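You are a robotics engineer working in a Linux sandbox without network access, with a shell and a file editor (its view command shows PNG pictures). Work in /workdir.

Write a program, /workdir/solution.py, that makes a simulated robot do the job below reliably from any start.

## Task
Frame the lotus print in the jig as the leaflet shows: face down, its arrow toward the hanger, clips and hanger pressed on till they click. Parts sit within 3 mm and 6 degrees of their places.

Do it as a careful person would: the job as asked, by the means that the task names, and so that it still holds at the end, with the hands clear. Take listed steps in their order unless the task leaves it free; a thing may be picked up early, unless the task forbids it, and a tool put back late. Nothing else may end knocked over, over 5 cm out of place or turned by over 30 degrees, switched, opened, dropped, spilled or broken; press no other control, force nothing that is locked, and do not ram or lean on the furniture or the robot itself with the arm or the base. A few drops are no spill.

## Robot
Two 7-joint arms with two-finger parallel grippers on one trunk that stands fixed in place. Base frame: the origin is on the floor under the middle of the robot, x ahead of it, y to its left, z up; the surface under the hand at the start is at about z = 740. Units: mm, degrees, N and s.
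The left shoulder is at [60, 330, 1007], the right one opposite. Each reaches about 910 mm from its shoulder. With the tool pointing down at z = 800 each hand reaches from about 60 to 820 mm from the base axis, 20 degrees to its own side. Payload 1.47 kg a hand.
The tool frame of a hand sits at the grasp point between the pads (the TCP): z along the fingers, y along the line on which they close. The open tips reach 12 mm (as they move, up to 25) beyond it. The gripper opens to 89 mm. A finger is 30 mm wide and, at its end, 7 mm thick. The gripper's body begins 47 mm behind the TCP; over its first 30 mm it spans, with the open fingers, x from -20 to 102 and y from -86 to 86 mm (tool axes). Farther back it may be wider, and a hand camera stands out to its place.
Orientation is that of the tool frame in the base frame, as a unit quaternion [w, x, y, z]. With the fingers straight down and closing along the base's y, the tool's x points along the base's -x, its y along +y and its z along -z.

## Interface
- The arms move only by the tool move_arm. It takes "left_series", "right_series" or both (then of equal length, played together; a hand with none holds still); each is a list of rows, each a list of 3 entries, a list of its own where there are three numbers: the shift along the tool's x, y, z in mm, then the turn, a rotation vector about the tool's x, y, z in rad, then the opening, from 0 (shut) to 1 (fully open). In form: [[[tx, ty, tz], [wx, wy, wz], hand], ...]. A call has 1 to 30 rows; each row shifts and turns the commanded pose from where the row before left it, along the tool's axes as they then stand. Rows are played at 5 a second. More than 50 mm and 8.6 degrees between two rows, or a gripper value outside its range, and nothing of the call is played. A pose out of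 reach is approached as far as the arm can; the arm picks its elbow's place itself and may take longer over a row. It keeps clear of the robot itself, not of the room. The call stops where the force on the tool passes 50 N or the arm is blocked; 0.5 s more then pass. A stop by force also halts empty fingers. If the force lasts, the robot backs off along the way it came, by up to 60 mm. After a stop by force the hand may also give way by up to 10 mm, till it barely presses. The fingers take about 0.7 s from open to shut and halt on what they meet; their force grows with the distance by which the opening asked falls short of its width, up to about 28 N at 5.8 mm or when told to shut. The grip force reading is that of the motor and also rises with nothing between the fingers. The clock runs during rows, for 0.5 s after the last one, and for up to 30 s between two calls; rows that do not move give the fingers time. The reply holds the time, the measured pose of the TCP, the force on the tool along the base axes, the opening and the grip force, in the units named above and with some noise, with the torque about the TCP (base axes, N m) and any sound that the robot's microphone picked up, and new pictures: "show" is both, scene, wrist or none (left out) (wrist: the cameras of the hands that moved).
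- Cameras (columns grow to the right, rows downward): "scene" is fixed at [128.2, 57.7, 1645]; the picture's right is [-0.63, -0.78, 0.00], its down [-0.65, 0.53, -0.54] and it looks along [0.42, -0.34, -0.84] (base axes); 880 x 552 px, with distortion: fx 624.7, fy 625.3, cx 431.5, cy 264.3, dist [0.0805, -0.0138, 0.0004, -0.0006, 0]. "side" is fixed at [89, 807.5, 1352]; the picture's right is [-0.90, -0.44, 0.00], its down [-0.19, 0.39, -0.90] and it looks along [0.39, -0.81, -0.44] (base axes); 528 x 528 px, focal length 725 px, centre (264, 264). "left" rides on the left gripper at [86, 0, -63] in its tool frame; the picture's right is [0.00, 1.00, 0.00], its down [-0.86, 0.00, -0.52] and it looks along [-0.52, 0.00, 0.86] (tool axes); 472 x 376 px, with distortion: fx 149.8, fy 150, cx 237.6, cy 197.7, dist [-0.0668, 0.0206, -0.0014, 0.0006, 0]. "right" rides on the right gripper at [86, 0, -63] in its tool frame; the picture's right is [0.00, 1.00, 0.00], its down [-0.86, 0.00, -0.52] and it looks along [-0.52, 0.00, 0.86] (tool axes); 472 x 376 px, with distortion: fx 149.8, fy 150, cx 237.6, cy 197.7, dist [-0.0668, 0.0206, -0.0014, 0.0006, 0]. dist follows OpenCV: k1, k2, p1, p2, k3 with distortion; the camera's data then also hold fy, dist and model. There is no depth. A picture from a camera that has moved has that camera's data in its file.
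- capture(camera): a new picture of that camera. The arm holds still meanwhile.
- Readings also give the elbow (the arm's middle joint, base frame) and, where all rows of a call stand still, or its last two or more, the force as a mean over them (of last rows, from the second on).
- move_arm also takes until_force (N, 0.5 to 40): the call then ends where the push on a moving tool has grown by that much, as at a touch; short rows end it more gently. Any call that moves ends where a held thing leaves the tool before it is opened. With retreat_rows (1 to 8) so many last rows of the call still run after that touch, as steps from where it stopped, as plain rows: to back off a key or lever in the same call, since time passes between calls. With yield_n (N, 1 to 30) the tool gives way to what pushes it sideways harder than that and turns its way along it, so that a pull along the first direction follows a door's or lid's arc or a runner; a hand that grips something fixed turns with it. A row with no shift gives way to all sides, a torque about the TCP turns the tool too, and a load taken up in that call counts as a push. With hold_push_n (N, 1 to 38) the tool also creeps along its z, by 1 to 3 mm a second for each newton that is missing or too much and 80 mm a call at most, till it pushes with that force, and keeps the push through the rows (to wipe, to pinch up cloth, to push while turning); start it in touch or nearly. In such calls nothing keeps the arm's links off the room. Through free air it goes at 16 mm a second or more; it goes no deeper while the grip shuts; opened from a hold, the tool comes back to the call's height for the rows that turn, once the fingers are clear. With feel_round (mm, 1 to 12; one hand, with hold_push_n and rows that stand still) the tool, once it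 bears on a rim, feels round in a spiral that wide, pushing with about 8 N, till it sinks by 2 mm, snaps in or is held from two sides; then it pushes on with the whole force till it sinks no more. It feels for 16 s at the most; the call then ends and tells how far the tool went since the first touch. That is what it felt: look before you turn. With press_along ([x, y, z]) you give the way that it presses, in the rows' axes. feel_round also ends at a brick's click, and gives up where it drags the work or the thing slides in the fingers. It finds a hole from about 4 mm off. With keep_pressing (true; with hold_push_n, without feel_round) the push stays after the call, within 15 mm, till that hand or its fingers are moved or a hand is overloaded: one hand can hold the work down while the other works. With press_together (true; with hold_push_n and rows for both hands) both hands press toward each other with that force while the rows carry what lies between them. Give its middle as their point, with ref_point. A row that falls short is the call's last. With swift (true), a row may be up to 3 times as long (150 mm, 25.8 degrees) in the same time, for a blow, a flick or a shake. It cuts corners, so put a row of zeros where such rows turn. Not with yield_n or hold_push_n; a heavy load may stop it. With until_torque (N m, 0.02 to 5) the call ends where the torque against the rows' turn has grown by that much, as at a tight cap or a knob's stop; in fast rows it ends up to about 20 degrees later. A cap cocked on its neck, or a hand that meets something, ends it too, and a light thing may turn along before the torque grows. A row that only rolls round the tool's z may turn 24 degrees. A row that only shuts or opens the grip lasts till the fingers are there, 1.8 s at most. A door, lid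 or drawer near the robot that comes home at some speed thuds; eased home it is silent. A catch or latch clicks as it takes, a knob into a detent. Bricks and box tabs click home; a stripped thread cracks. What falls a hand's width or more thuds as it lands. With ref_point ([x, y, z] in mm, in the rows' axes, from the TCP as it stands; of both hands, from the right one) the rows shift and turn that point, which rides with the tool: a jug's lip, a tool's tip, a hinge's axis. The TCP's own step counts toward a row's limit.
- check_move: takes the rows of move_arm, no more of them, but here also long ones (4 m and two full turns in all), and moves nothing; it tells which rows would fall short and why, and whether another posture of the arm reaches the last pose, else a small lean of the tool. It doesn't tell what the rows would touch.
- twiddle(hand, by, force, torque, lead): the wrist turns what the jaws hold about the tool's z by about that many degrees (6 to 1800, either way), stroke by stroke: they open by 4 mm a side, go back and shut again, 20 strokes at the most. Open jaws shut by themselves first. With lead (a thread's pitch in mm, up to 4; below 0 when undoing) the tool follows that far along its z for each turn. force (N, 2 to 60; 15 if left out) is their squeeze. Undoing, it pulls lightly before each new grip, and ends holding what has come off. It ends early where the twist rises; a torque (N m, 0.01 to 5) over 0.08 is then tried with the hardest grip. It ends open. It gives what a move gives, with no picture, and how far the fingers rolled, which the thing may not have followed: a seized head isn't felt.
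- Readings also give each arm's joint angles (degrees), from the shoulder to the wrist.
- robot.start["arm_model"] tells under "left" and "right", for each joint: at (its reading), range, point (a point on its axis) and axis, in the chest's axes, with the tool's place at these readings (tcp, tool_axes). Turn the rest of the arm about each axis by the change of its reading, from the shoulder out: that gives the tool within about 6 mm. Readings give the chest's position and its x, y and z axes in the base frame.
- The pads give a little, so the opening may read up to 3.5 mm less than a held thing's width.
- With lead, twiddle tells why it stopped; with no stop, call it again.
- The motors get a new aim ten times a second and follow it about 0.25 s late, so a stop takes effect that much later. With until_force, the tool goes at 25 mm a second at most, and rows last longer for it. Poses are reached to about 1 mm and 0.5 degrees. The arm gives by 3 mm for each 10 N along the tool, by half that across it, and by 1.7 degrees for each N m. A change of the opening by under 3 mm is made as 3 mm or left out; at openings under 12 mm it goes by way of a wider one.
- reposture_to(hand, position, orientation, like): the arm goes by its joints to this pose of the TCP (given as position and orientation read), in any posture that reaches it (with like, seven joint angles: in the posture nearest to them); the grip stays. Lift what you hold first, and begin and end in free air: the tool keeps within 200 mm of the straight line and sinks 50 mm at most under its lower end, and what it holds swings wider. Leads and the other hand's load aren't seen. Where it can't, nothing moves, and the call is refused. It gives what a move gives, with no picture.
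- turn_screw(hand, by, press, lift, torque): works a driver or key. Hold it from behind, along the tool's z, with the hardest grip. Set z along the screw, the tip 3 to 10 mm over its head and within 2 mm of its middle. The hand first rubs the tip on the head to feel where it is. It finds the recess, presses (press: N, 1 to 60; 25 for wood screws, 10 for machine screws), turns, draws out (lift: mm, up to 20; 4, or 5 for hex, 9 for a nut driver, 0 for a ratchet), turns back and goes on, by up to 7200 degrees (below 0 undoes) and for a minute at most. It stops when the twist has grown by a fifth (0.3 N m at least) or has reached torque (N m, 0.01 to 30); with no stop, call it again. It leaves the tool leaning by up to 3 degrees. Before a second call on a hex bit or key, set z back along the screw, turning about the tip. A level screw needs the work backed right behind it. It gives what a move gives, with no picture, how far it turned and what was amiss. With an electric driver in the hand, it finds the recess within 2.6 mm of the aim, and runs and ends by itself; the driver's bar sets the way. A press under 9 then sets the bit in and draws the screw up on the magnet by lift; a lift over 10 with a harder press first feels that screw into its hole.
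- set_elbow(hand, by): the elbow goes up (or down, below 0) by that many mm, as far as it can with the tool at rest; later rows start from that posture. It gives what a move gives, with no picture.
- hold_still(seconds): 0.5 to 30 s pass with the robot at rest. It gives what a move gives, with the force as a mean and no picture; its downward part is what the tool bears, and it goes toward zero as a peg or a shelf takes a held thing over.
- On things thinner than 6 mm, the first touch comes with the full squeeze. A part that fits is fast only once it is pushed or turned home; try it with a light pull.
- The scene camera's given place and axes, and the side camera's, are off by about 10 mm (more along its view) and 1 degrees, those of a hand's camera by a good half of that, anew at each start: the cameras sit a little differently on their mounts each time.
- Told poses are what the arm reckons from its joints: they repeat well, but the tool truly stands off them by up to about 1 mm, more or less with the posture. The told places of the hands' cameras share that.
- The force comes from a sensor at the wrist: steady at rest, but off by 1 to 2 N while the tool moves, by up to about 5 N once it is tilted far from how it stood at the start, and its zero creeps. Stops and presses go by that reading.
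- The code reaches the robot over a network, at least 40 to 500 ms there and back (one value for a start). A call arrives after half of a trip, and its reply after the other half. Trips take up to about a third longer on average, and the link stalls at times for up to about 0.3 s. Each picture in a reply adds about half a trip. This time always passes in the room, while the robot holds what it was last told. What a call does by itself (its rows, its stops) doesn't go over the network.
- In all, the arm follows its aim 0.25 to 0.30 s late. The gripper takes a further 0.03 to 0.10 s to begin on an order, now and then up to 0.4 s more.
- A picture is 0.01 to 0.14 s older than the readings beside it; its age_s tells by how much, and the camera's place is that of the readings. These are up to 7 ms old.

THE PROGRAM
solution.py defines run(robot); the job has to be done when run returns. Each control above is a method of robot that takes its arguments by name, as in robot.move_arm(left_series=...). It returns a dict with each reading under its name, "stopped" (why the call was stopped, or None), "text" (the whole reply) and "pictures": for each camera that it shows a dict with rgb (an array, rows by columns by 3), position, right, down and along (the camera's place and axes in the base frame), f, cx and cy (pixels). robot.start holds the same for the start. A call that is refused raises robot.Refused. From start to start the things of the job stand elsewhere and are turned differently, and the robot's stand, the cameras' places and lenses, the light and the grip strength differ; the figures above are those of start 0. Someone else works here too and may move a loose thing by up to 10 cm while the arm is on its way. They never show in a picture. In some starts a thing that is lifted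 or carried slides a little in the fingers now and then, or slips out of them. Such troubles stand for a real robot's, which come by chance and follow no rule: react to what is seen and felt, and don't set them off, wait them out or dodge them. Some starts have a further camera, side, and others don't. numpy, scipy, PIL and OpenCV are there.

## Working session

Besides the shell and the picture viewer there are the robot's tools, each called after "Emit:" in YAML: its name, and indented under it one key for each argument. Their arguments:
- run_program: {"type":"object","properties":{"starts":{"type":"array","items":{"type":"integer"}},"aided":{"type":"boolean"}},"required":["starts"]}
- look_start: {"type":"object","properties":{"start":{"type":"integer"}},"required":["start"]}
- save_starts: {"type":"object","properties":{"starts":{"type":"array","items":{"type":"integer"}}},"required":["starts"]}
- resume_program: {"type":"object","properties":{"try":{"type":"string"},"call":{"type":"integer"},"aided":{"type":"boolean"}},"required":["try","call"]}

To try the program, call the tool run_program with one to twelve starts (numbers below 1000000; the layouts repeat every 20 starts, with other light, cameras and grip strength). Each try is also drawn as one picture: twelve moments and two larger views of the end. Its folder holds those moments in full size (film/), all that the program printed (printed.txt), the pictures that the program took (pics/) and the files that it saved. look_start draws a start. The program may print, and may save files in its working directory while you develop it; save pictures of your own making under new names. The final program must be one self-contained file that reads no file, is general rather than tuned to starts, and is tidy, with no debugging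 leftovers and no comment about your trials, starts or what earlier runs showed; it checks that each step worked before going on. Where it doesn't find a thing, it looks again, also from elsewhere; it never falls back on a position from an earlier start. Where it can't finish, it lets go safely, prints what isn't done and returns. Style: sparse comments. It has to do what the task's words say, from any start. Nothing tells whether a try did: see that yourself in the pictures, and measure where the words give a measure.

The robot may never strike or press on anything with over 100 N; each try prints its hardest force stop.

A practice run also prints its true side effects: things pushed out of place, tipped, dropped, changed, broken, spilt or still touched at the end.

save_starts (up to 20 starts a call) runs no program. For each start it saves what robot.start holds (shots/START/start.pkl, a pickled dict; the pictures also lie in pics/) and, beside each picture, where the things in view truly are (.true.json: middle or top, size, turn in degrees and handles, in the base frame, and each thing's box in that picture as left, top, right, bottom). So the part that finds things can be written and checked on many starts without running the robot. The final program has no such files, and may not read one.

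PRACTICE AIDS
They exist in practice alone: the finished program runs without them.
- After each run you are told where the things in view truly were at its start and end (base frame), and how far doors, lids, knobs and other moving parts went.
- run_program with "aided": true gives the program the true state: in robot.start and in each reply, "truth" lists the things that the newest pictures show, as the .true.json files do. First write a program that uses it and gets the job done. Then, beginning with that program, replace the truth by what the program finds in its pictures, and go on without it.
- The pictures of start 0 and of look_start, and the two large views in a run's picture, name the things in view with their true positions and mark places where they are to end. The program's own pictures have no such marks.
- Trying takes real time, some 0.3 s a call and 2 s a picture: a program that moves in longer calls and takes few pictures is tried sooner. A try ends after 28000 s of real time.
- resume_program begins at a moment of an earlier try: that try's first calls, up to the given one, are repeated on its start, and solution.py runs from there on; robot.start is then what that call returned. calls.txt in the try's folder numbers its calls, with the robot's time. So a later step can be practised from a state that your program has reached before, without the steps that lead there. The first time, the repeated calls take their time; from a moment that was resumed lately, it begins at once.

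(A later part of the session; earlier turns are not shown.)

```bash
cd /workdir && cat src/p4_find.py
```

```text
def ramp(value, low, high):
    return np.clip((value - low) / (high - low), 0, 1)


def top_view(views, colour_test, points, scene=(), unseen=0.0):
    return pooled([view.sample(colour_test(*chroma(view.image)), points, scene) for view in views], unseen)


def rough_mount(views):
    """Shift of the camera on its mount, from where the dark open fingers stand in the pictures."""
    lightest = np.log(np.max([view.rgb.max(2) for view in views], 0) + 10.0).astype(np.float32)
    view, T = views[0], inv(MOUNT)
    points, uv, normals = view.outline(view.pads, T, [(view.knuckles, T)], 6)
    across = np.arange(-20, 21, 1.6)
    shifts = np.array(list(itertools.product(across, across, np.arange(-32, 33, 1.6))))
    uv = view.pixels(apply(T, points) - shifts[:, None]).astype(np.float32)
    outer, inner = (cv2.remap(lightest, *(uv + s * normals.astype(np.float32)).transpose(2, 0, 1), cv2.INTER_LINEAR,
                              borderMode=cv2.BORDER_REPLICATE) for s in (2.5, -2.5))
    return shifts[np.minimum(outer - inner, 0.6).mean(1).argmax()]


def rough_jig(views):
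    points = grid(shift(z=TABLE + JIG_FLOOR / 2), (220, 860), (-620, 140), 2.5)
    a = pooled([view.sample(chroma(view.image)[0], points) for view in views], np.nan)
    layer = np.nan_to_num(ramp(-a, *-np.nanpercentile(a, (35, 5))), nan=0.3)
    outline = np.array(rect(-136.9, 136.9, -111.5, 111.5))
    best = match_outline(layer, points, outline, range(-30, 31, 3))[0][1]
    score, T = match_outline(layer, points, outline, yaw_of(best) + np.arange(-2, 2.1))[0]
    return T @ shift(z=JIG_FLOOR / 2) if score > 0.55 else None


def nearby(T, reach):
    """A pose, then others round it, as starts for a fit."""
    return [T] + [T @ shift(*(reach * np.array(d))) for d in ((1, 1), (-1, -1), (1, -1), (-1, 1), (2, 0), (-2, 0), (0, 2), (0, -2))]


def fit_camera_and_jig(views):
    """Finds the camera's mount, its colour gain and the jig together; returns the jig, or None."""
    lens, offset = views[0].lens, rough_mount([view for view in views if view.width > WIDE - 4])
    lens["told"][:3, 3] = np.mean([(inv(view.reading) @ view.told)[:3, 3] for view in views], 0)
    lens["mount"] = MOUNT @ shift(*offset)
    rough = rough_jig(views)

    def model(x, view):
        C = inv(nudge(MOUNT, x))
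        T = C @ inv(view.tool) @ nudge(jig, x[6:])
        return [(JIG_BASE, T), (JIG_BLOCKS, T), (view.pads, C), (view.knuckles, C)]

    for jig in nearby(rough, 2.5) if rough is not None else ():
        x = np.r_[offset, np.zeros(9)]
        for radii, spacing in ((6, 5, 4), 8), ((3, 2, 1.5, 1.2), 4):
            x, share, _ = fit(views, model, [8, 8, 12, 1, 1, 1, 5, 5, 3, 0.02, 0.02, 2], (), radii, spacing, x, passive=1)
        log('calibrate', x, share)  #dbg
        if min(share[0], share[2]) > 0.75:
            lens["mount"], jig = nudge(MOUNT, x), nudge(jig, x[6:])
            table = grid(jig @ shift(z=-JIG_FLOOR), (150, 185), (-110, 110), 4)
            colour = np.nanmedian([view.sample(view.rgb, table) for view in views], axis=(0, 1, 2))
            lens["gain"] = (np.array([130, 150, 153]) / colour).astype(np.float32)
            return jig
    return None


def fit_jig(views, jig, scene=(), radii=(5, 3, 2, 1.5, 1.2)):
    return fit_pose(views, [JIG_BASE, JIG_BLOCKS], jig, [4, 4, 0.3, 0.02, 0.02, 2], scene, radii=radii, spacing=4)


def is_bar(a, b, light):
    return ramp(a, 0.15, 0.3) * ramp(b, 0.1, 0.25)


def bar_outline(half):
    return np.array([(-half, 0), (half, 0), (half - 31, 31), (31 - half, 31)]) - (0, 15)


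def fit_bar(views, body, T, scene=(), radii=(5, 3, 2, 1.5, 1.2)):
    return fit_pose(views, [body], T, [5, 5, 1, 1, 0.3, 3], scene, radii=radii, spacing=3)


def find_bars(views, jig, halves):
    """The loose bars beside the jig, as (half length, pose), of those that are wanted."""
    points = grid(shift(*jig[:2, 3], jig[2, 3] - JIG_FLOOR + BOARD_HEIGHT + 10), (-290, 330), (40, 620), 2)
    layer = top_view(views, is_bar, points)
    layer[JIG_BASE.distance(jig @ shift(z=-6), points * (1, 1, 0) + Z * (jig[2, 3] - 12)) < 4] = 0
    found, halves = [], list(halves)
    for _ in range(len(halves) + 2):
        if not halves:
            break
        best = match_outline(layer, points, bar_outline(SHORT), range(-40, 41, 4))[0][1]
        band = (abs(apply(inv(best), points)[..., :2]) < (170, 26)).all(-1)
        tries = []
        for half in set(halves):
            guess = match_outline(layer * band, points, bar_outline(half), yaw_of(best) + np.arange(-3, 3.1))[0][1]
            for flip in 0, 180:
                T, share, _ = fit_bar(views, BARS[half], guess @ flat(0, 0, -10, flip) @ shift(y=-15), [(BARS[h], U) for h, U in found])
                tries.append((share, half, T))
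        share, half, T = max(tries, key=lambda item: item[0] + 0.06 * (item[1] == LONG))
        layer[(abs(apply(inv(T), points)[..., :2] - (0, 16)) < (half + 8, 21)).all(-1)] = 0
        log('bar', half, P(T), np.round([t[0] for t in tries], 2))  #dbg
        if share > 0.75:
            found.append((half, T))
            halves.remove(half)
    return found


def find_fallen_bar(views, bar, others, ground, scene):
    """Pose of a bar that may have come down anyhow near its last place, or None."""
    half = bar.body.corners[:, 0].max()
    points = grid(shift(*bar.middle[:2], TABLE + 26), (-240, 240), (-240, 240), 2)
    layer = top_view(views, is_bar, points)
    for other in others:
        layer[other.body.distance(other.T, points * (1, 1, 0) + Z * other.middle[2]) < 4] = 0.3
    foot, tries = grid(shift(), (12 - half, half - 11), (2, 31), 4).reshape(-1, 3), []
    for _, rough in match_outline(layer, points, bar_outline(half), range(0, 360, 4))[:3]:
        for flip in 0, 180:
            T = ground.resting(rough @ turn(Z * flip) @ shift(y=-15), foot)
            tries.append(fit_pose(views, [bar.body], T, [6, 6, 5, 8, 3, 3], scene, radii=(7, 5, 3, 2, 1.5, 1.2), spacing=3))
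    T, share, _ = max(tries, key=lambda item: item[1])
    log('fallen bar', P(T), np.round([t[1] for t in tries], 2))  #dbg
    return T if share > 0.6 else None


def pin_contrast(views, T):
    """How much the middle of a short bar stands out from its grain."""
    points = grid(T @ shift(0, PIN_INSET, BAR_HEIGHT + 3.5), (-14, 14.5), (-2.5, 3), 1)
    contrast = []
    for view in views:
        patch = view.sample(view.image, points)
        contrast.append(np.linalg.norm(patch - np.median(patch, 0), axis=2)[11:18].max())
    return np.nansum(contrast) / max(np.isfinite(contrast).sum(), 1)


def sheet_pose(rack, name, slid=0.0):
    return rack @ shift(SHEET_X + slid, SLOTS[name])


def fit_rack(views, rack, sheets, scene=(), radii=(7, 5, 3, 2, 1.5, 1.2)):
    """Refits the rack; sheets tells how far each sheet in it has been slid along its rails."""
    opaque = [name for name in sheets if name != "pane"]

    def model(x, view):
        T = view.seen(nudge(rack, x))
        return [(PLATE, T)] + [(SHEETS[name], sheet_pose(T, name, sheets[name] + slid) @ turn(X * lean))
                               for name, (slid, lean) in zip(opaque, x[6:].reshape(-1, 2))]

    x, share, tried = fit(views, model, [6, 6, 0.5, 0.02, 0.02, 3] + [0.5, 1.5] * len(opaque), scene, radii, 4)
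    return nudge(rack, x), share @ tried / max(tried.sum(), 1), tried.sum()


def room_behind(views, rack, name, scene):
    """How far a sheet can slide back over table that is seen to be bare."""
    points = grid(rack @ shift(0, SLOTS[name], -PLATE_HEIGHT), (176, 262), (-10, 11), 2)
    bare = top_view(views, lambda a, b, light: ramp(-a, 0.04, 0.1), points, scene).mean(1) > 0.5
    return 173 + 2 * np.r_[bare, False].argmin() - SHEET_X - SHEET_HALF


def find_rack(views, jig, sheets):
    points = grid(shift(*jig[:2, 3], jig[2, 3] - JIG_FLOOR + PLATE_HEIGHT), (-330, 360), (-600, -40), 3)
    layers = [view.sample(ramp(chroma(view.image)[0], -0.09, -0.03), points) for view in views]
    layer = np.nan_to_num(np.fmin.reduce(layers), nan=0.3)
    layer[JIG_BASE.distance(jig, points) < 2] = 0
    outline = np.array(rect(-159, 159, -124, 124))
    best = match_outline(layer, points, outline, range(-30, 31, 3), 15)[0][1]
    for start in nearby(best, 6):
        rack, share, _ = fit_rack(views, start, sheets)
        log('rack', P(start), P(rack), share)  #dbg
        if share > 0.6:
            return rack
    return None


def is_clip(a, b, light):
    darker = cv2.morphologyEx(light, cv2.MORPH_BLACKHAT, np.ones((31, 31)))
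    return ramp(darker, 0.12, 0.4) * ramp(-light, -4.75, -4.35) * ramp(a, -0.15, -0.1) * ramp(-a - b, -0.5, -0.25)


LOOKS = {"key": lambda a, b, light: ramp(a - 0.6 * np.maximum(b, 0), 0.15, 0.45), "clip": is_clip,
         "hanger": lambda a, b, light: ramp(b - 0.6 * a, 0.3, 0.6) * ramp(b - 1.8 * a, -0.05, 0.1)}


def part_middle(kind):
    return np.array([{"key": 0.0, "clip": 5.0, "hanger": 8.0}[kind], 0.0, 0.0])


def spot_parts(views, kind, points, scene):
    """Places on the ground points where the views agree on this kind's colour, as (strength, point), best first."""
    layers = []
    for view in views:
        weight = np.linalg.norm(points - view.camera[:3, 3], axis=-1) ** -1.5 * 200 ** 1.5
        layers.append((view.sample(LOOKS[kind](*chroma(view.image)), points, scene), weight))
    total = sum(np.nan_to_num(layer) * weight for layer, weight in layers)
    layer = (total / (0.15 + sum(np.isfinite(layer) * weight for layer, weight in layers))).astype(np.float32)
    step = np.linalg.norm(points[1, 0, :2] - points[0, 0, :2])
    layer = cv2.GaussianBlur(layer, (0, 0), 3 / step) - 0.6 * cv2.GaussianBlur(layer, (0, 0), 12 / step)
    found = []
    while len(found) < 8 and layer.max() > 0.15:
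        at = np.unravel_index(layer.argmax(), layer.shape)
        found.append((float(layer[at]), points[at]))
        layer[np.linalg.norm((points - points[at])[..., :2], axis=-1) < (13 if kind == "key" else 19)] = 0
    return found


def attitudes(kind):
    """The ways in which a small part may lie, as (rotation, how unusual that is)."""
    if kind == "key":
        level = [(0, 0), (90, 0), (0, 90)]
        tipped = [(30, 0), (60, 0)] + [(roll, 25) for roll in range(0, 180, 30)] + [(roll, 55) for roll in range(0, 180, 45)]
    else:
        level = [(0, 0), (180, 0), (90, 0), (-90, 0)]
        tipped = [(0, 22), (0, -22), (180, 35), (180, -25), (0, -75), (0, 75)]
        tipped += [(side * roll, pitch) for side in (1, -1) for roll, pitch in ((90, 28), (90, -28), (45, 0), (135, 0))]
    return [(turn(Z * yaw) @ turn(Y * pitch) @ turn(X * roll), odd)
            for odd, ways in ((0, level), (1, tipped)) for roll, pitch in ways
            for yaw in range(0, 180 if kind == "key" and not odd else 360, 20 if odd else 12)]


class Patch:
    """The piece of a picture round a point, as evidence per pixel for a small part of one kind."""

    def __init__(self, view, kind, point, scene):
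        self.view, self.body = view, PARTS[kind]
        distance = np.linalg.norm(point - view.camera[:3, 3])
        self.size = int(np.ptp(view.project(point + 26 * np.r_[np.eye(3), -np.eye(3)]), axis=0).max()) + 1
        self.slack = self.size // 4
        self.corner = view.project(point).round() - self.size // 2
        uv = self.corner + np.stack(np.meshgrid(*[np.arange(-self.slack, self.size + self.slack)] * 2), -1)
        a, b, light = chroma(view.image)
        feature = {"key": a, "clip": -light, "hanger": b}[kind]
        slope = np.array(np.gradient(feature))
        slope /= np.sqrt((slope ** 2).sum(0) + 0.05 ** 2)
        layer = 2 * LOOKS[kind](a, b, light) - 1 - 3 * (np.gradient(slope[0], axis=0) + np.gradient(slope[1], axis=1))
        layer = cv2.remap(np.where(view.blind(2), 0, layer).astype(np.float32), *uv.astype(np.float32).transpose(2, 0, 1), cv2.INTER_NEAREST)
        rays = view.rays(uv[::2, ::2])
        hidden = np.min([body.depth(view.seen(T), rays) for body, T in scene] + [np.full(len(rays), np.inf)], 0) < distance - 10
        hidden = cv2.resize(hidden.reshape(len(uv[::2]), -1).astype(np.uint8), layer.shape, interpolation=cv2.INTER_NEAREST)
        self.layer = layer * (cv2.dilate(hidden, np.ones((3, 3))) == 0)
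        self.to_camera = inv(view.camera)

    def silhouette(self, T):
        mask = np.zeros((3 * self.size,) * 2, np.uint8)
        uv = (((self.view.pixels(apply(self.to_camera @ T, self.body.corners)) - self.corner) * 3 + 1) * 8).astype(np.int32)
        for corners in np.split(uv, np.cumsum([len(V) for V in self.body.prisms])[:-1]):
            cv2.fillConvexPoly(mask, cv2.convexHull(corners), 255, shift=3)
        return cv2.resize(mask, (self.size,) * 2, interpolation=cv2.INTER_AREA).astype(np.float32) / 255

    def evidence(self, T):
        """Evidence for pose T, and the most that its size allows."""
        mask = self.silhouette(T)
        return np.array([(mask * self.layer[self.slack:-self.slack, self.slack:-self.slack]).sum(), mask.sum()])


def find_part(views, kind, point, scene, ground):
    """Pose of a small part near a point, and how sure that is (about 1 and up for a real one)."""
    views = [view for view in views if view.shows(point, scene)]
    views = sorted(views, key=lambda view: np.linalg.norm(view.camera[:3, 3] - point))[:4]
    patches = [Patch(view, kind, point, scene) for view in views]
    if not patches:
        return None, 0.0
    across = np.arange(-11, 11.1)
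    shifts = np.array(list(itertools.product(across, across, (-4.5, -1.5, 1.5, 4.5)))).reshape(len(across), -1, 3)
    moved = [(view.project(point + shifts) - view.project(point) + patch.slack).astype(np.float32) for view, patch in zip(views, patches)]
    tries = []
    for R, odd in attitudes(kind):
        T = shift(*point) @ R @ shift(*-part_middle(kind))
        score = sum(cv2.remap(cv2.matchTemplate(patch.layer, patch.silhouette(T), cv2.TM_CCORR), uv[..., 0], uv[..., 1], cv2.INTER_LINEAR)
                    for patch, uv in zip(patches, moved))
        tries.append((score.max() * (1 - 0.01 * odd), odd, shift(*shifts.reshape(-1, 3)[score.argmax()]) @ T))
    tries.sort(key=lambda item: -item[0])
    results = []
    for _, odd, T in [item for item in tries if item[1]][:5] + [item for item in tries if not item[1]][:4]:
        for spread in (10, 10), (0.01, 8 if kind != "key" and abs(T[2, 2]) < 0.5 else 0.01):
            U = fit_lying(views, kind, T, scene, spread)
            evidence, area = np.array([patch.evidence(U) for patch in patches]).T
            points = apply(U, WIRES[kind])
            gap = min((points[:, 2] - ground.height(points, 1)).min(), 8)
            usual = not odd and spread[0] < 1
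            results.append((evidence.sum() * (1 + 0.03 * usual - 0.03 * np.clip(gap - 1.5, 0, 6)), evidence / (area + 1), U))
            if odd:
                break
    _, sure, T = max(results, key=lambda item: item[0])
    log('part', kind, P(T), sure)  #dbg
    return T, float(np.sort(sure)[len(sure) // 3])


def fit_lying(views, kind, T, scene, spread):
    """Edge fit of a small part that turns freely about the vertical, and by the spreads about its level axes."""
    level = flat(*T[:3, 3], yaw_of(T))

    def place(x):
        return nudge(level, x) @ inv(level) @ T

    x, _, _ = fit(views, lambda x, view: [(PARTS[kind], view.seen(place(x)))], [3, 3, 3, *spread, 12], scene, (3, 2, 1.5), 2)
    return place(x)
```

```bash
cd /workdir && cat src/p6_job.py
```

```text
# Seats in the jig's axes.
BAR_SEATS = {"right bar": ("long bar", flat(0, -SHORT, 0)), "left bar": ("long bar", flat(0, SHORT, 0, 180)),
             "near bar": ("plain short bar", flat(-LONG, 0, 0, -90)), "far bar": ("pinned short bar", flat(LONG, 0, 0, 90))}
CORNERS = {"near right": (-1, -1), "near left": (-1, 1), "far right": (1, -1), "far left": (1, 1)}
PART_SEATS = {f"{name} key": ("key", flat(x * (LONG - 14), y * (SHORT - 14), BAR_HEIGHT - 6, -45 * x * y)) for name, (x, y) in CORNERS.items()}
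PART_SEATS |= {f"{name} clip": ("clip", flat(x * 45, y * (SHORT - PIN_INSET), BAR_HEIGHT + 7, -90 * y)) for name, (x, y) in CORNERS.items()}
PART_SEATS["hanger"] = "hanger", flat(LONG - PIN_INSET, 0, BAR_HEIGHT + 7)
LAYERS = ("pane", "mount", "print", "backing")
LIP, REBATE_X, REBATE_Y = 4.0, LONG - BAR_WIDTH, SHORT - BAR_WIDTH
RAKE_END = -62.0
BOARD = Body([box(-155, 155, -140, 140, -BOARD_HEIGHT, 0)])
LEAFLET = Body([box(190 + 10 * k, 600, -420, 420, -12, 17.3 * k + 5) for k in range(17)])
WALL = Body([box(-600, 600, -700, -335, -8, 900)])
SHEET_ROOM = Body([box(-SHEET_HALF - 1.5, SHEET_HALF + 1.5, -6, 6, 0, SHEET_HEIGHT + 1)])


class Bench:
    """What is known of the things on the table, and the looks that keep it up to date."""

    def __init__(self, robot):
        self.arm = Arm(robot)
        self.jig = self.rack = self.board = None
        self.standing, self.room, self.loose, self.seated = dict.fromkeys(SLOTS, 0.0), {}, [], {}

    def fixtures(self):
        scene = [(JIG_BASE, self.jig), (JIG_BLOCKS, self.jig)]
        return scene + ([] if self.rack is None else [(PLATE, self.rack), (RAILS, self.rack)])

    def things(self, without=None):
        for thing, seat in self.seated.values():
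            thing.T = self.jig @ seat
        if self.arm.held:
            self.arm.held.T = self.arm.pose @ self.arm.held.in_hand
        things = self.loose + [thing for thing, _ in self.seated.values()]
        return [(thing.body, thing.T) for thing in things if thing is not without]

    def opaque_sheets(self):
        return [(SHEETS[name], sheet_pose(self.rack, name, slid)) for name, slid in self.standing.items() if name != "pane" and self.rack is not None]

    def scene(self, without=None):
        """All that can hide a thing."""
        return self.fixtures() + self.opaque_sheets() + self.things(without)

    def bars(self, without=None):
        return [thing for thing in self.loose + [thing for thing, _ in self.seated.values()] if "bar" in thing.kind and thing is not without]

    def ground(self, without=None):
        """All that a loose thing may lie on."""
        scene = self.fixtures() + [(thing.body, self.jig @ seat) for thing, seat in self.seated.values() if thing.kind not in PARTS]
        scene += [(bar.body, bar.T) for bar in self.bars(without) if bar in self.loose]
        return Relief(scene + ([] if self.board is None else [(BOARD, self.board)]), self.jig[2, 3] - JIG_FLOOR)

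    def relief(self, without=None):
        """All that the hand must keep clear of."""
        if self.jig is None:
            return Relief([(LEAFLET, shift(450, -260, TABLE + JIG_FLOOR))], TABLE + 160)
        scene = self.fixtures() + self.things(without if self.arm.held is None else self.arm.held)
        scene += [(PIN, thing.T @ shift(x, PIN_INSET, BAR_HEIGHT)) for thing in self.loose + [thing for thing, _ in self.seated.values()]
                  if thing is not without and thing is not self.arm.held for x in PINS.get(thing.kind, ())]
        if self.rack is None:
            scene += [(Body([box(-200, 200, -600, -160, 0, 130)]), self.jig), (LEAFLET, shift(*self.jig[:3, 3]))]
        else:
            scene += [(SHEET_ROOM, sheet_pose(self.rack, name, slid)) for name, slid in self.standing.items()]
            scene += [(WALL, shift(*self.rack[:3, 3])), (LEAFLET, shift(min(self.jig[0, 3], self.rack[0, 3]), self.rack[1, 3] + 270, self.jig[2, 3]))]
        if self.board is not None:
            scene.append((BOARD, self.board))
        return Relief(scene, self.jig[2, 3] - JIG_FLOOR + (30 if self.board is None else 0))

    def see(self, target, yaw, height, back=40, pitch=5, width=WIDE):
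        """Takes a picture of a target from about there, or from as near to that as the arm goes easily."""
        relief, options = self.relief(), []
        for swing, nearer in itertools.product((0, 20, -20, 45, -45), (0, 40, -40, 80, 120)):
            T = viewpoint(target + nearer * unit((SHOULDER - target) * (1, 1, 0)), yaw + swing, height, back, pitch)
            lift = max(12 - relief.hand_gap(T, width, 8, self.arm.load()), 0)
            T = shift(z=lift) @ T
            options.append((abs(swing) + abs(nearer) + lift + 200 * max(strain(T) - 0.5, 0), T))
        return self.arm.travel(min(options, key=lambda item: item[0])[1], relief, None if self.arm.held else width, look=True)

    def calibrate(self):
        """Finds the jig, and on it how the camera sits on the hand."""
        for y in -260, -100, -420, -260:
            self.jig = None
            self.jig = rough_jig([self.see(np.array([490, y, TABLE]), 180, 400, 20, 15)])
            if self.jig is None:
                continue
            stations = (180, 230, 40, 15, WIDE), (120, 220, 50, 10, 40), (65, 170, 50, -5, WIDE), (215, 140, 60, 0, 16), (270, 160, 40, 0, WIDE)
            self.jig = fit_camera_and_jig([self.see(self.jig[:3, 3], *station) for station in stations])
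            if self.jig is not None:
                return
        raise Trouble("the jig is not to be found")

    def sight_jig(self, view):
        """Refits the jig in a picture; tells whether it is still about where it was."""
        jig, share, tried = fit_jig([view], self.jig, self.fixtures()[2:] + self.opaque_sheets() + self.things())
        log('jig', (inv(self.jig) @ jig)[:3, 3], share, tried)  #dbg
        if share > 0.55 and tried > 40:
            self.jig = jig
            return True
        return False

    def find_jig(self):
        for yaw in 180, 230, 130:
            view = self.see(self.jig[:3, 3], yaw, 300, 50, 10)
            if self.sight_jig(view):
                return
            before, rough = self.jig, rough_jig([view])
            for self.jig in nearby(rough, 4) if rough is not None else ():
                if self.sight_jig(view):
                    return
            self.jig = before
        raise Trouble("the jig is not to be found")

    def find_rack(self):
        for y, yaw in (-280, 180), (-200, 220), (-340, 150):
            views = [self.see(self.jig[:3, 3] + (dx, y, 0), yaw + swing, 360, 60, 10) for dx, swing in ((0, 0), (-90, 40))]
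            rack = find_rack(views, self.jig, self.standing)
            if rack is not None:
                self.rack = rack
                return
        raise Trouble("the rack is not to be found")

    def sight_rack(self, views):
        """Refits the rack in some pictures; if it has been moved, finds it anew and gives up the step."""
        rack, share, tried = fit_rack(views, self.rack, self.standing, self.fixtures()[:2] + self.things(), (4, 3, 2, 1.5, 1.2))
        log('rack', (inv(self.rack) @ rack)[:3, 3], share, tried)  #dbg
        if share < 0.4 and tried > 40:
            self.find_rack()
            raise Trouble("the rack has been moved")
        self.rack = rack

    def find_bars(self):
        kinds = [kind for name, (kind, _) in BAR_SEATS.items() if name not in self.seated]
        halves = [LONG if kind == "long bar" else SHORT for kind in kinds]
        for dy, swing in (0, 0), (-90, -50), (50, 30):
            views = [self.see(self.jig[:3, 3] + (dx, y + dy, 0), yaw + swing, height, back, 10)
                     for dx, y, yaw, height, back in ((0, 290, 200, 330, 70), (-20, 260, 270, 280, 40))]
            found = find_bars(views, self.jig, halves)
            if len(found) == len(halves):
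                break
        else:
            raise Trouble("a bar is not to be found")
        found.sort(key=lambda item: (-item[0], pin_contrast(views, item[1])))
        self.loose = [thing for thing in self.loose if thing.kind in PARTS] + [Thing(kind, BARS[half], T) for kind, (half, T) in zip(kinds, found)]
        if self.board is None:
            middles = [bar.middle for bar in self.loose if bar.kind not in PARTS]
            self.board = flat(*np.median(middles, 0)[:2], self.jig[2, 3] - JIG_FLOOR + BOARD_HEIGHT, np.median([wrap(yaw_of(T), 180) for _, T in found]))
        for bar in self.bars():
            if bar in self.loose and abs(bar.T[2, 3] - self.board[2, 3]) < 3:
                bar.T = flat(*bar.T[:2, 3], self.board[2, 3], yaw_of(bar.T))

    def find_fallen_bar(self, bar):
        """Looks for a bar round the place where it was last."""
        for swing in 0, 50, -50:
            views = [self.see(bar.middle * (1, 1, 0) + Z * self.jig[2, 3], yaw + swing, height, 60, 10) for yaw, height in ((170, 300), (260, 240))]
            self.sight_jig(views[0])
            T = find_fallen_bar(views, bar, self.bars(bar), self.ground(bar), self.scene(bar))
            if T is not None:
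                bar.T = T
                return
        self.find_bars()

    def find_parts(self):
        """Looks for the loose small parts round the rack."""
        yaw = yaw_of(self.rack)
        if self.standing:
            stations = [(SHEET_X, y, 180, 235, 20, 10) for y in (140, 60, 0, -60, -150)]
        else:
            stations = [(SHEET_X, y, 180, 200, 30, 5) for y in (130, 0, -140)]
        stations += [(-100, -130, 130, 200, 50, 5), (-120, 0, 200, 200, 20, 5), (-110, 120, 270, 200, 50, 5)]
        views = [self.see(apply(self.rack, (x, y, 0)), yaw + swing, *rest) for x, y, swing, *rest in stations]
        self.loose = [thing for thing in self.loose if thing.kind not in PARTS or apply(inv(self.rack), thing.middle)[1] > 200]
        self.sight_rack(views)
        self.room = self.room or {name: room_behind(views, self.rack, name, self.scene()) for name in self.standing}
        for kind in COUNTS:
            self.collect(views, kind, grid(self.rack, (-235, 200), (-250, 200), 2))

    def look_round(self, place, kind):
        """Looks for a small part that has gone astray near a place."""
        place = np.r_[place[:2], self.jig[2, 3]]
        views = [self.see(place, yaw, height, 50, 5) for yaw, height in ((130, 210), (230, 210), (290, 260))]
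        self.collect(views, kind, grid(shift(*place), (-160, 160), (-160, 160), 2))

    def collect(self, views, kind, points):
        """Adds to the loose things the likeliest parts of a kind that the views show, as many as are missing."""
        known = self.loose + [thing for thing, _ in self.seated.values()]
        wanted = COUNTS[kind] - sum(thing.kind == kind for thing in known)
        scene, ground, found = self.scene(), self.ground(), []
        points[..., 2] = ground.height(points) + 6
        for strength, point in spot_parts(views, kind, points, self.opaque_sheets()):
            if sum(score > 0.6 for score, _ in found) >= wanted or strength < 0.3:
                break
            if any(thing.kind in PARTS and thing.body.distance(thing.T, point) < 8 for thing in known + [part for _, part in found]):
                continue
            T, sure = find_part(views, kind, point, scene, ground)
            if sure > 0.5:
                found.append((strength * sure, Thing(kind, PARTS[kind], T)))
        self.loose += [part for _, part in sorted(found, key=lambda item: -item[0])[:wanted]]

    def inspect(self, part):
        """Measures a small part from close by, from two sides."""
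        relief, point, options = self.relief(), part.middle, []
        hiding = self.opaque_sheets() + self.fixtures()
        for yaw, pitch, back in itertools.product(range(0, 360, 20), (0, 15), (45, 15)):
            T = viewpoint(point, yaw, 115, back, pitch)
            lift = max(10 - relief.hand_gap(T, WIDE), 0)
            T = shift(z=lift) @ T
            eye = apply(T, MOUNT[:3, 3])
            rays = point + [(0, 0, 3), (9, 0, 3), (-9, 0, 3), (0, 9, 3), (0, -9, 3)] - eye
            reach = np.linalg.norm(rays, axis=1)
            if strain(T) < 0.8 and all((body.depth(shift(*-eye) @ U, rays / reach[:, None]) > reach - 8).all() for body, U in hiding):
                options.append((lift + 0.2 * pitch + 0.3 * (45 - back) + 20 * strain(T), unit(point - eye), T))
        if not options:
            raise Trouble(f"the {part.kind} is out of sight")
        now = wrist_turn(self.arm.pose)
        first = min(options, key=lambda item: item[0] + 0.08 * abs(wrist_turn(item[2]) - now))
        second = min(options, key=lambda item: item[0] + 150 * abs(np.linalg.norm(item[1] - first[1]) - 0.5)
                     + 0.08 * abs(wrist_turn(item[2]) - wrist_turn(first[2])))
        views = [self.arm.travel(T, relief, WIDE, look=True) for _, _, T in (first, second)]
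        ground = self.ground()
        points = grid(shift(*point), (-30, 31), (-30, 31), 1.5)
        points[..., 2] = ground.height(points) + 6
        spots = [spot for strength, spot in spot_parts(views, part.kind, points, self.opaque_sheets()) if strength > 0.3]
        for spot in [point] + sorted(spots, key=lambda spot: apart(spot, point))[:2]:
            T, sure = find_part(views, part.kind, spot, self.scene(part), ground)
            if sure > 0.6:
                part.T = T @ turn(X * 180) if part.kind == "key" and T[2, 2] < 0 else T
                return views
        raise Lost(part)
```

```bash
cd /workdir && sed -n 1,215p src/p7_steps.py
```

```text
class Job(Bench):
    """The steps of the leaflet."""

    def pick_bar(self, kind, seat):
        """Takes the nearest bar of a kind that can be gripped, after a last look from just above it."""
        for bar in sorted((bar for bar in self.loose if bar.kind == kind), key=lambda bar: apart(bar.middle, self.jig[:3, 3])):
            grip = next(self.arm.untried(bar_grips(bar, self.jig @ seat, self.relief(bar))), None)
            if grip:
                break
        else:
            raise Trouble(f"there is no room to grip the {kind}")
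        view = self.arm.travel(shift(z=28) @ grip.tool, self.relief(), grip.opening, look=True)
        T, share, _ = fit_pose([view], [bar.body], bar.T, [5, 5, 0.3, 0.3, 0.1, 3], self.scene(bar), radii=(7, 5, 3, 2, 1.5), spacing=3)
        log('bar again', (inv(bar.T) @ T)[:3, 3], rotvec_of(inv(bar.T) @ T), share)  #dbg
        if share < 0.45:
            raise Lost(bar)
        bar.T = T
        self.arm.take(bar, grip._replace(tool=bar.T @ inv(grip.in_hand)))
        return bar

    def hover(self, place):
        """Goes to the pose place(), which hangs on where the jig is, and gives a picture that shows the jig there."""
        for _ in range(3):
            view = self.arm.travel(place(), self.relief(), look=True)
            if self.sight_jig(view):
                return view
            self.find_jig()
        raise Trouble("the jig cannot be made out")

    def sight_held(self, view, sigma, **options):
        """Refits the held thing in the hand; sigma is how far it may have slid and turned there, in tool axes."""
        held = self.arm.held
        pads = shift(z=tip_reach(held.grip) - 5)

        def in_hand(x):
            return nudge(pads, x) @ inv(pads) @ held.in_hand

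        x, share, tried = fit([view], lambda x, view: [(held.body, view.seen(view.tool @ in_hand(x)))], sigma, self.scene(held), **options)
        log('in hand', held.kind, x, share, tried)  #dbg
        if share[0] > 0.5:
            held.in_hand = in_hand(x)
        return share[0] > 0.5

    def lower_bar(self, seat):
        """Lowers the held bar wide of its neighbours, draws it in over the blocks and lays it down."""
        arm, bar = self.arm, self.arm.held

        def at(along, inward, z):
            return self.jig @ seat @ shift(along, inward, z) @ inv(bar.in_hand)

        self.sight_held(self.hover(lambda: at(0, -1.5, 24)), [3, 0.7, 0.3, 0.1, 0.1, 0.7], radii=(6, 4, 3, 2, 1.5, 1.2))
        for along, inward in (0, 0.2), (0, 1), (1, 0.8), (-1, 0.8), (0, 2), (2, 1.2), (-2, 1.2), (0, -1):
            arm.move(at(along, -1.5, 19), 10)
            arm.touch(at(along, -1.5, 10.5), at(along, inward, 10.5), at(along, inward, -3), force=2.5, step=2)
            log('bar down', (inv(self.jig @ seat) @ arm.pose @ bar.in_hand)[:3, 3], arm.force, arm.reply['right_moment'])  #dbg
            if arm.pose[2, 3] < at(0, 0, 3)[2, 3]:
                return arm.release(7)
        raise Trouble(f"the {bar.kind} does not go down into the jig")

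    def seat_bar(self, name):
        kind, seat = BAR_SEATS[name]
        for _ in range(3):
            bar = self.arm.held or self.pick_bar(kind, seat)
            self.lower_bar(seat)
            view = self.see(apply(bar.T, (0, 30, 0)), yaw_of(self.jig @ seat) + 90, 170, 0, 0)
            self.sight_jig(view)
            bar.T, share, _ = fit_pose([view], [bar.body], self.jig @ seat, [2, 2, 0.3, 0.2, 0.2, 1], self.scene(bar))
            miss = abs(apply(inv(self.jig @ seat) @ bar.T, bar.body.corners) - bar.body.corners).max()
            log('bar seated', name, (inv(self.jig @ seat) @ bar.T)[:3, 3], rotvec_of(inv(self.jig @ seat) @ bar.T), share, miss)  #dbg
            if share < 0.4:
                raise Lost(bar)
            if miss < 2.2:
                self.loose.remove(bar)
                self.seated[name] = bar, inv(self.jig) @ bar.T
                return
        raise Trouble(f"the {name} does not sit right")

    def grip_sheet(self, name, along=0.0):
        """Takes a sheet in the rack by its top edge."""
        arm, sheet = self.arm, Thing(name, SHEETS[name], None)
        G = hand((along, 0, SHEET_HEIGHT - 13 + tip_reach(THICK[name])), 180)
        self.sight_rack([arm.travel(shift(z=45) @ sheet_pose(self.rack, name, self.standing[name]) @ G, self.relief(), 44, look=True)])
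        sheet.T = sheet_pose(self.rack, name, self.standing[name])
        arm.move(shift(z=18) @ sheet.T @ G)
        arm.take(sheet, Grip(sheet.T @ G, inv(G), THICK[name], 44))
        return sheet

    def slide_sheet(self, name, goal):
        """Moves a sheet along its rails."""
        arm, start = self.arm, self.standing[name]
        sheet = self.grip_sheet(name, np.clip(10 - SHEET_X - (start + goal) / 2, -65, 65))
        before = arm.pose
        try:
            arm.touch(shift(*self.rack[:3, 0] * (goal - start)) @ before, force=5, step=5)
        finally:
            self.standing[name] = start + (arm.pose - before)[:3, 3] @ self.rack[:3, 0]
        log('slid', name, goal, self.standing[name], arm.force)  #dbg
        arm.release(44 - sheet.grip)
        arm.rise(25, 12)

    def slides_for(self, T):
        """How far to slide back the sheets that are in the way of the shut hand at T; None if there is no room for that."""
        points = apply(inv(self.rack) @ T, np.r_[finger_points(0), housing_points(0)])
        points = np.r_[points, points + 20 * Z]
        litter = np.concatenate([apply(inv(self.rack) @ part.T, WIRES[part.kind]) for part in self.loose if part.kind in PARTS])
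        slides = {}
        for name, now in self.standing.items():
            near = (abs(points[:, 1] - SLOTS[name]) < 5.5 + 0.05 * points[:, 2]) & (points[:, 2] < SHEET_HEIGHT + 5)
            least = points[near, 0].max(initial=-np.inf) + 4 - SHEET_X + SHEET_HALF
            behind = litter[(abs(litter[:, 1] - SLOTS[name]) < 5) & (litter[:, 0] > SHEET_X), 0]
            most = min(90, self.room[name], behind.min(initial=np.inf) - SHEET_X - SHEET_HALF - 3)
            if least > max(now, most):
                return None
            if least > now:
                slides[name] = min(least + 20, most)
        return slides

    def rake_plans(self, part):
        """Yields (cost, tool pose, slides) that have the slanted shut fingers behind a part in a lane, or else on it."""
        x, y, _ = apply(inv(self.rack), part.middle)
        lane, ground, shape = 60 * round(y / 60), self.ground(), np.r_[finger_points(0), housing_points(0)]
        for yaw, lean, behind, aside in itertools.product((90, 180, 270), (30, 37, 44, 51, 58), (True, False), (0, 3, -3, 10, -10)):
            R = turn(Y * -lean) @ hand((0, 0, 0), yaw)
            tips = apply(R, finger_points(0))
            spot = (x + 15 + 12 * np.tan(np.radians(lean)), lane + aside, 3.5) if behind else (x + 2, lane + aside, 11)
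            T = self.rack @ shift(*spot - tips[tips[:, 2] < tips[:, 2].min() + 0.1].mean(0)) @ R
            way = [shift(*self.rack[:3, 0] * along) @ T for along in np.linspace(0, RAKE_END - spot[0], 12)]
            hard = max(strain(way[0]), strain(way[-1]))
            slides = self.slides_for(T) if hard < 1 and ground.gap(way, shape, 2).min() > 2 else None
            if slides is not None:
                yield 3 * hard + lean / 30 + (yaw == 180) + 8 * (not behind) + abs(y - spot[1]) / 6 + 1.5 * len(slides), T, slides

    def rake(self, part):
        """Draws a part out from between the sheets with the fingertips; tells whether there was a way to try that."""
        arm, plans = self.arm, list(self.rake_plans(part))
        if not plans:
            return False
        cost, T, slides = min(plans, key=lambda plan: plan[0])
        log('rake', apply(inv(self.rack), part.middle), cost, np.round(yaw_and_lean(T)[0]), yaw_and_lean(T)[1], slides)  #dbg
        T = inv(self.rack) @ T
        for name, goal in slides.items():
            self.slide_sheet(name, goal)
        tips = apply(T, finger_points(0))
        x, _, z = tips[tips[:, 2].argmin()]

        def at(along, up):
            return self.rack @ shift(along, 0, up) @ T

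        self.sight_rack([arm.travel(at(RAKE_END - x, 24), self.relief(), 0, look=True)])
        if arm.touch(at(0, 20), force=3, step=5):
            arm.move(at(RAKE_END - x, 24), 10)
            raise Trouble("the hand does not go in between the sheets")
        touched = arm.touch(at(0, 0 if z < 5 else -6), force=2, step=2)
        up = (inv(self.rack) @ arm.pose - T)[2, 3]
        if touched and z + up > 7:
            pull = min(x - RAKE_END, 45)
            arm.play(line(arm.pose, at(-pull, up), 3), hold_push_n=3, press_along=(-arm.pose[2, :3]).tolist())
            moved = pull
        else:
            arm.touch(at(-3, up + 2 * touched), at(RAKE_END - x, up + 2 * touched), force=4, step=5)
            moved = apply(inv(self.rack), part.middle)[0] - (inv(self.rack) @ arm.pose - T)[0, 3] - x + 20
        along = (inv(self.rack) @ arm.pose - T)[0, 3]
        log('raked', touched, z + up, along, moved, arm.force)  #dbg
        arm.play(line(arm.pose, at(along + 2, 22), 8) + line(at(along + 2, 22), at(RAKE_END - x, 24), 20), 1)
        part.T = shift(*self.rack[:3, 0] * -max(moved, 0)) @ part.T
        return True

    def set_down(self):
        """Lays the held small part on the empty board, as near to upright as the wrist can tip it."""
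        arm, part = self.arm, self.arm.held
        relief, options = self.relief(), []
        pitch, _ = tipping(part.kind, part.in_hand)
        points = np.r_[arm.load(), finger_points(part.grip), finger_points(part.grip + 10)]
        for x, y, yaw in itertools.product((-70, -20, 30), (-50, 0), range(0, 360, 20)):
            spot, T = apply(self.board, (x, y, 0)), hand((0, 0, 0), yaw, pitch)
            T = shift(*(spot - apply(T, part.in_hand[:3, 3]))[:2], spot[2] - apply(T, points)[:, 2].min()) @ T
            crowd = sum(apart(thing.middle, spot) < 45 for thing in self.loose if thing is not part)
            if relief.gap(T, housing_points(part.grip + 10), 8) > 3:
                options.append((crowd + max(strain(T), strain(shift(z=40) @ T)) + apart(spot, SHOULDER) / 1000 + abs(wrist_turn(T)) / 900, T))
        if not options:
            raise Trouble(f"there is no room to lay the {part.kind} down")
        T = min(options, key=lambda item: item[0])[1]
        arm.travel(shift(z=14) @ T, relief, settle=0)
        arm.touch(shift(z=-4) @ T, force=1.5, step=2)
        log('set down', part.kind, pitch, _, arm.pose[2, 3] - T[2, 3], arm.force)  #dbg
        arm.release(12)
        arm.rise(25, 8)
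        self.loose.remove(part)
        self.loose.insert(0, part)

    def seat_poses(self, part, in_hand, seat, relief):
        """The easy tool poses, best first, that have a held part at its seat."""
        poses = [self.jig @ seat @ turn(Z * flip) @ inv(in_hand) for flip in ((0, 180) if part.kind == "key" else (0,))]
        return sorted((T for T in poses if strain(T) < 0.8 and relief.gap(T, housing_points(26), 4) > 0), key=strain)

    def choose(self, kind, grips):
        """A loose part of a kind that can be gripped, or else a part that is in the way of one."""
        for look in None, self.find_parts, lambda: self.look_round(self.jig[:3, 3], kind), lambda: self.look_round(self.board[:3, 3], kind):
            if look:
                look()
            wanted = [part for part in self.loose if part.kind == kind]
            beside = [part for part in self.loose if part.kind in PARTS and part.kind != kind and any(apart(part.middle, other.middle) < 45 for other in wanted)]
            for parts in wanted, beside:
                for part in parts:
                    if next(grips(part), None):
                        return part
                for part in parts if self.standing else ():
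                    self.inspect(part)
                    if next(grips(part), None) or self.rake(part):
                        return part
            if wanted and look:
                raise Trouble(f"no {kind} can be reached")
        raise Trouble(f"no {kind} is to be found")
```

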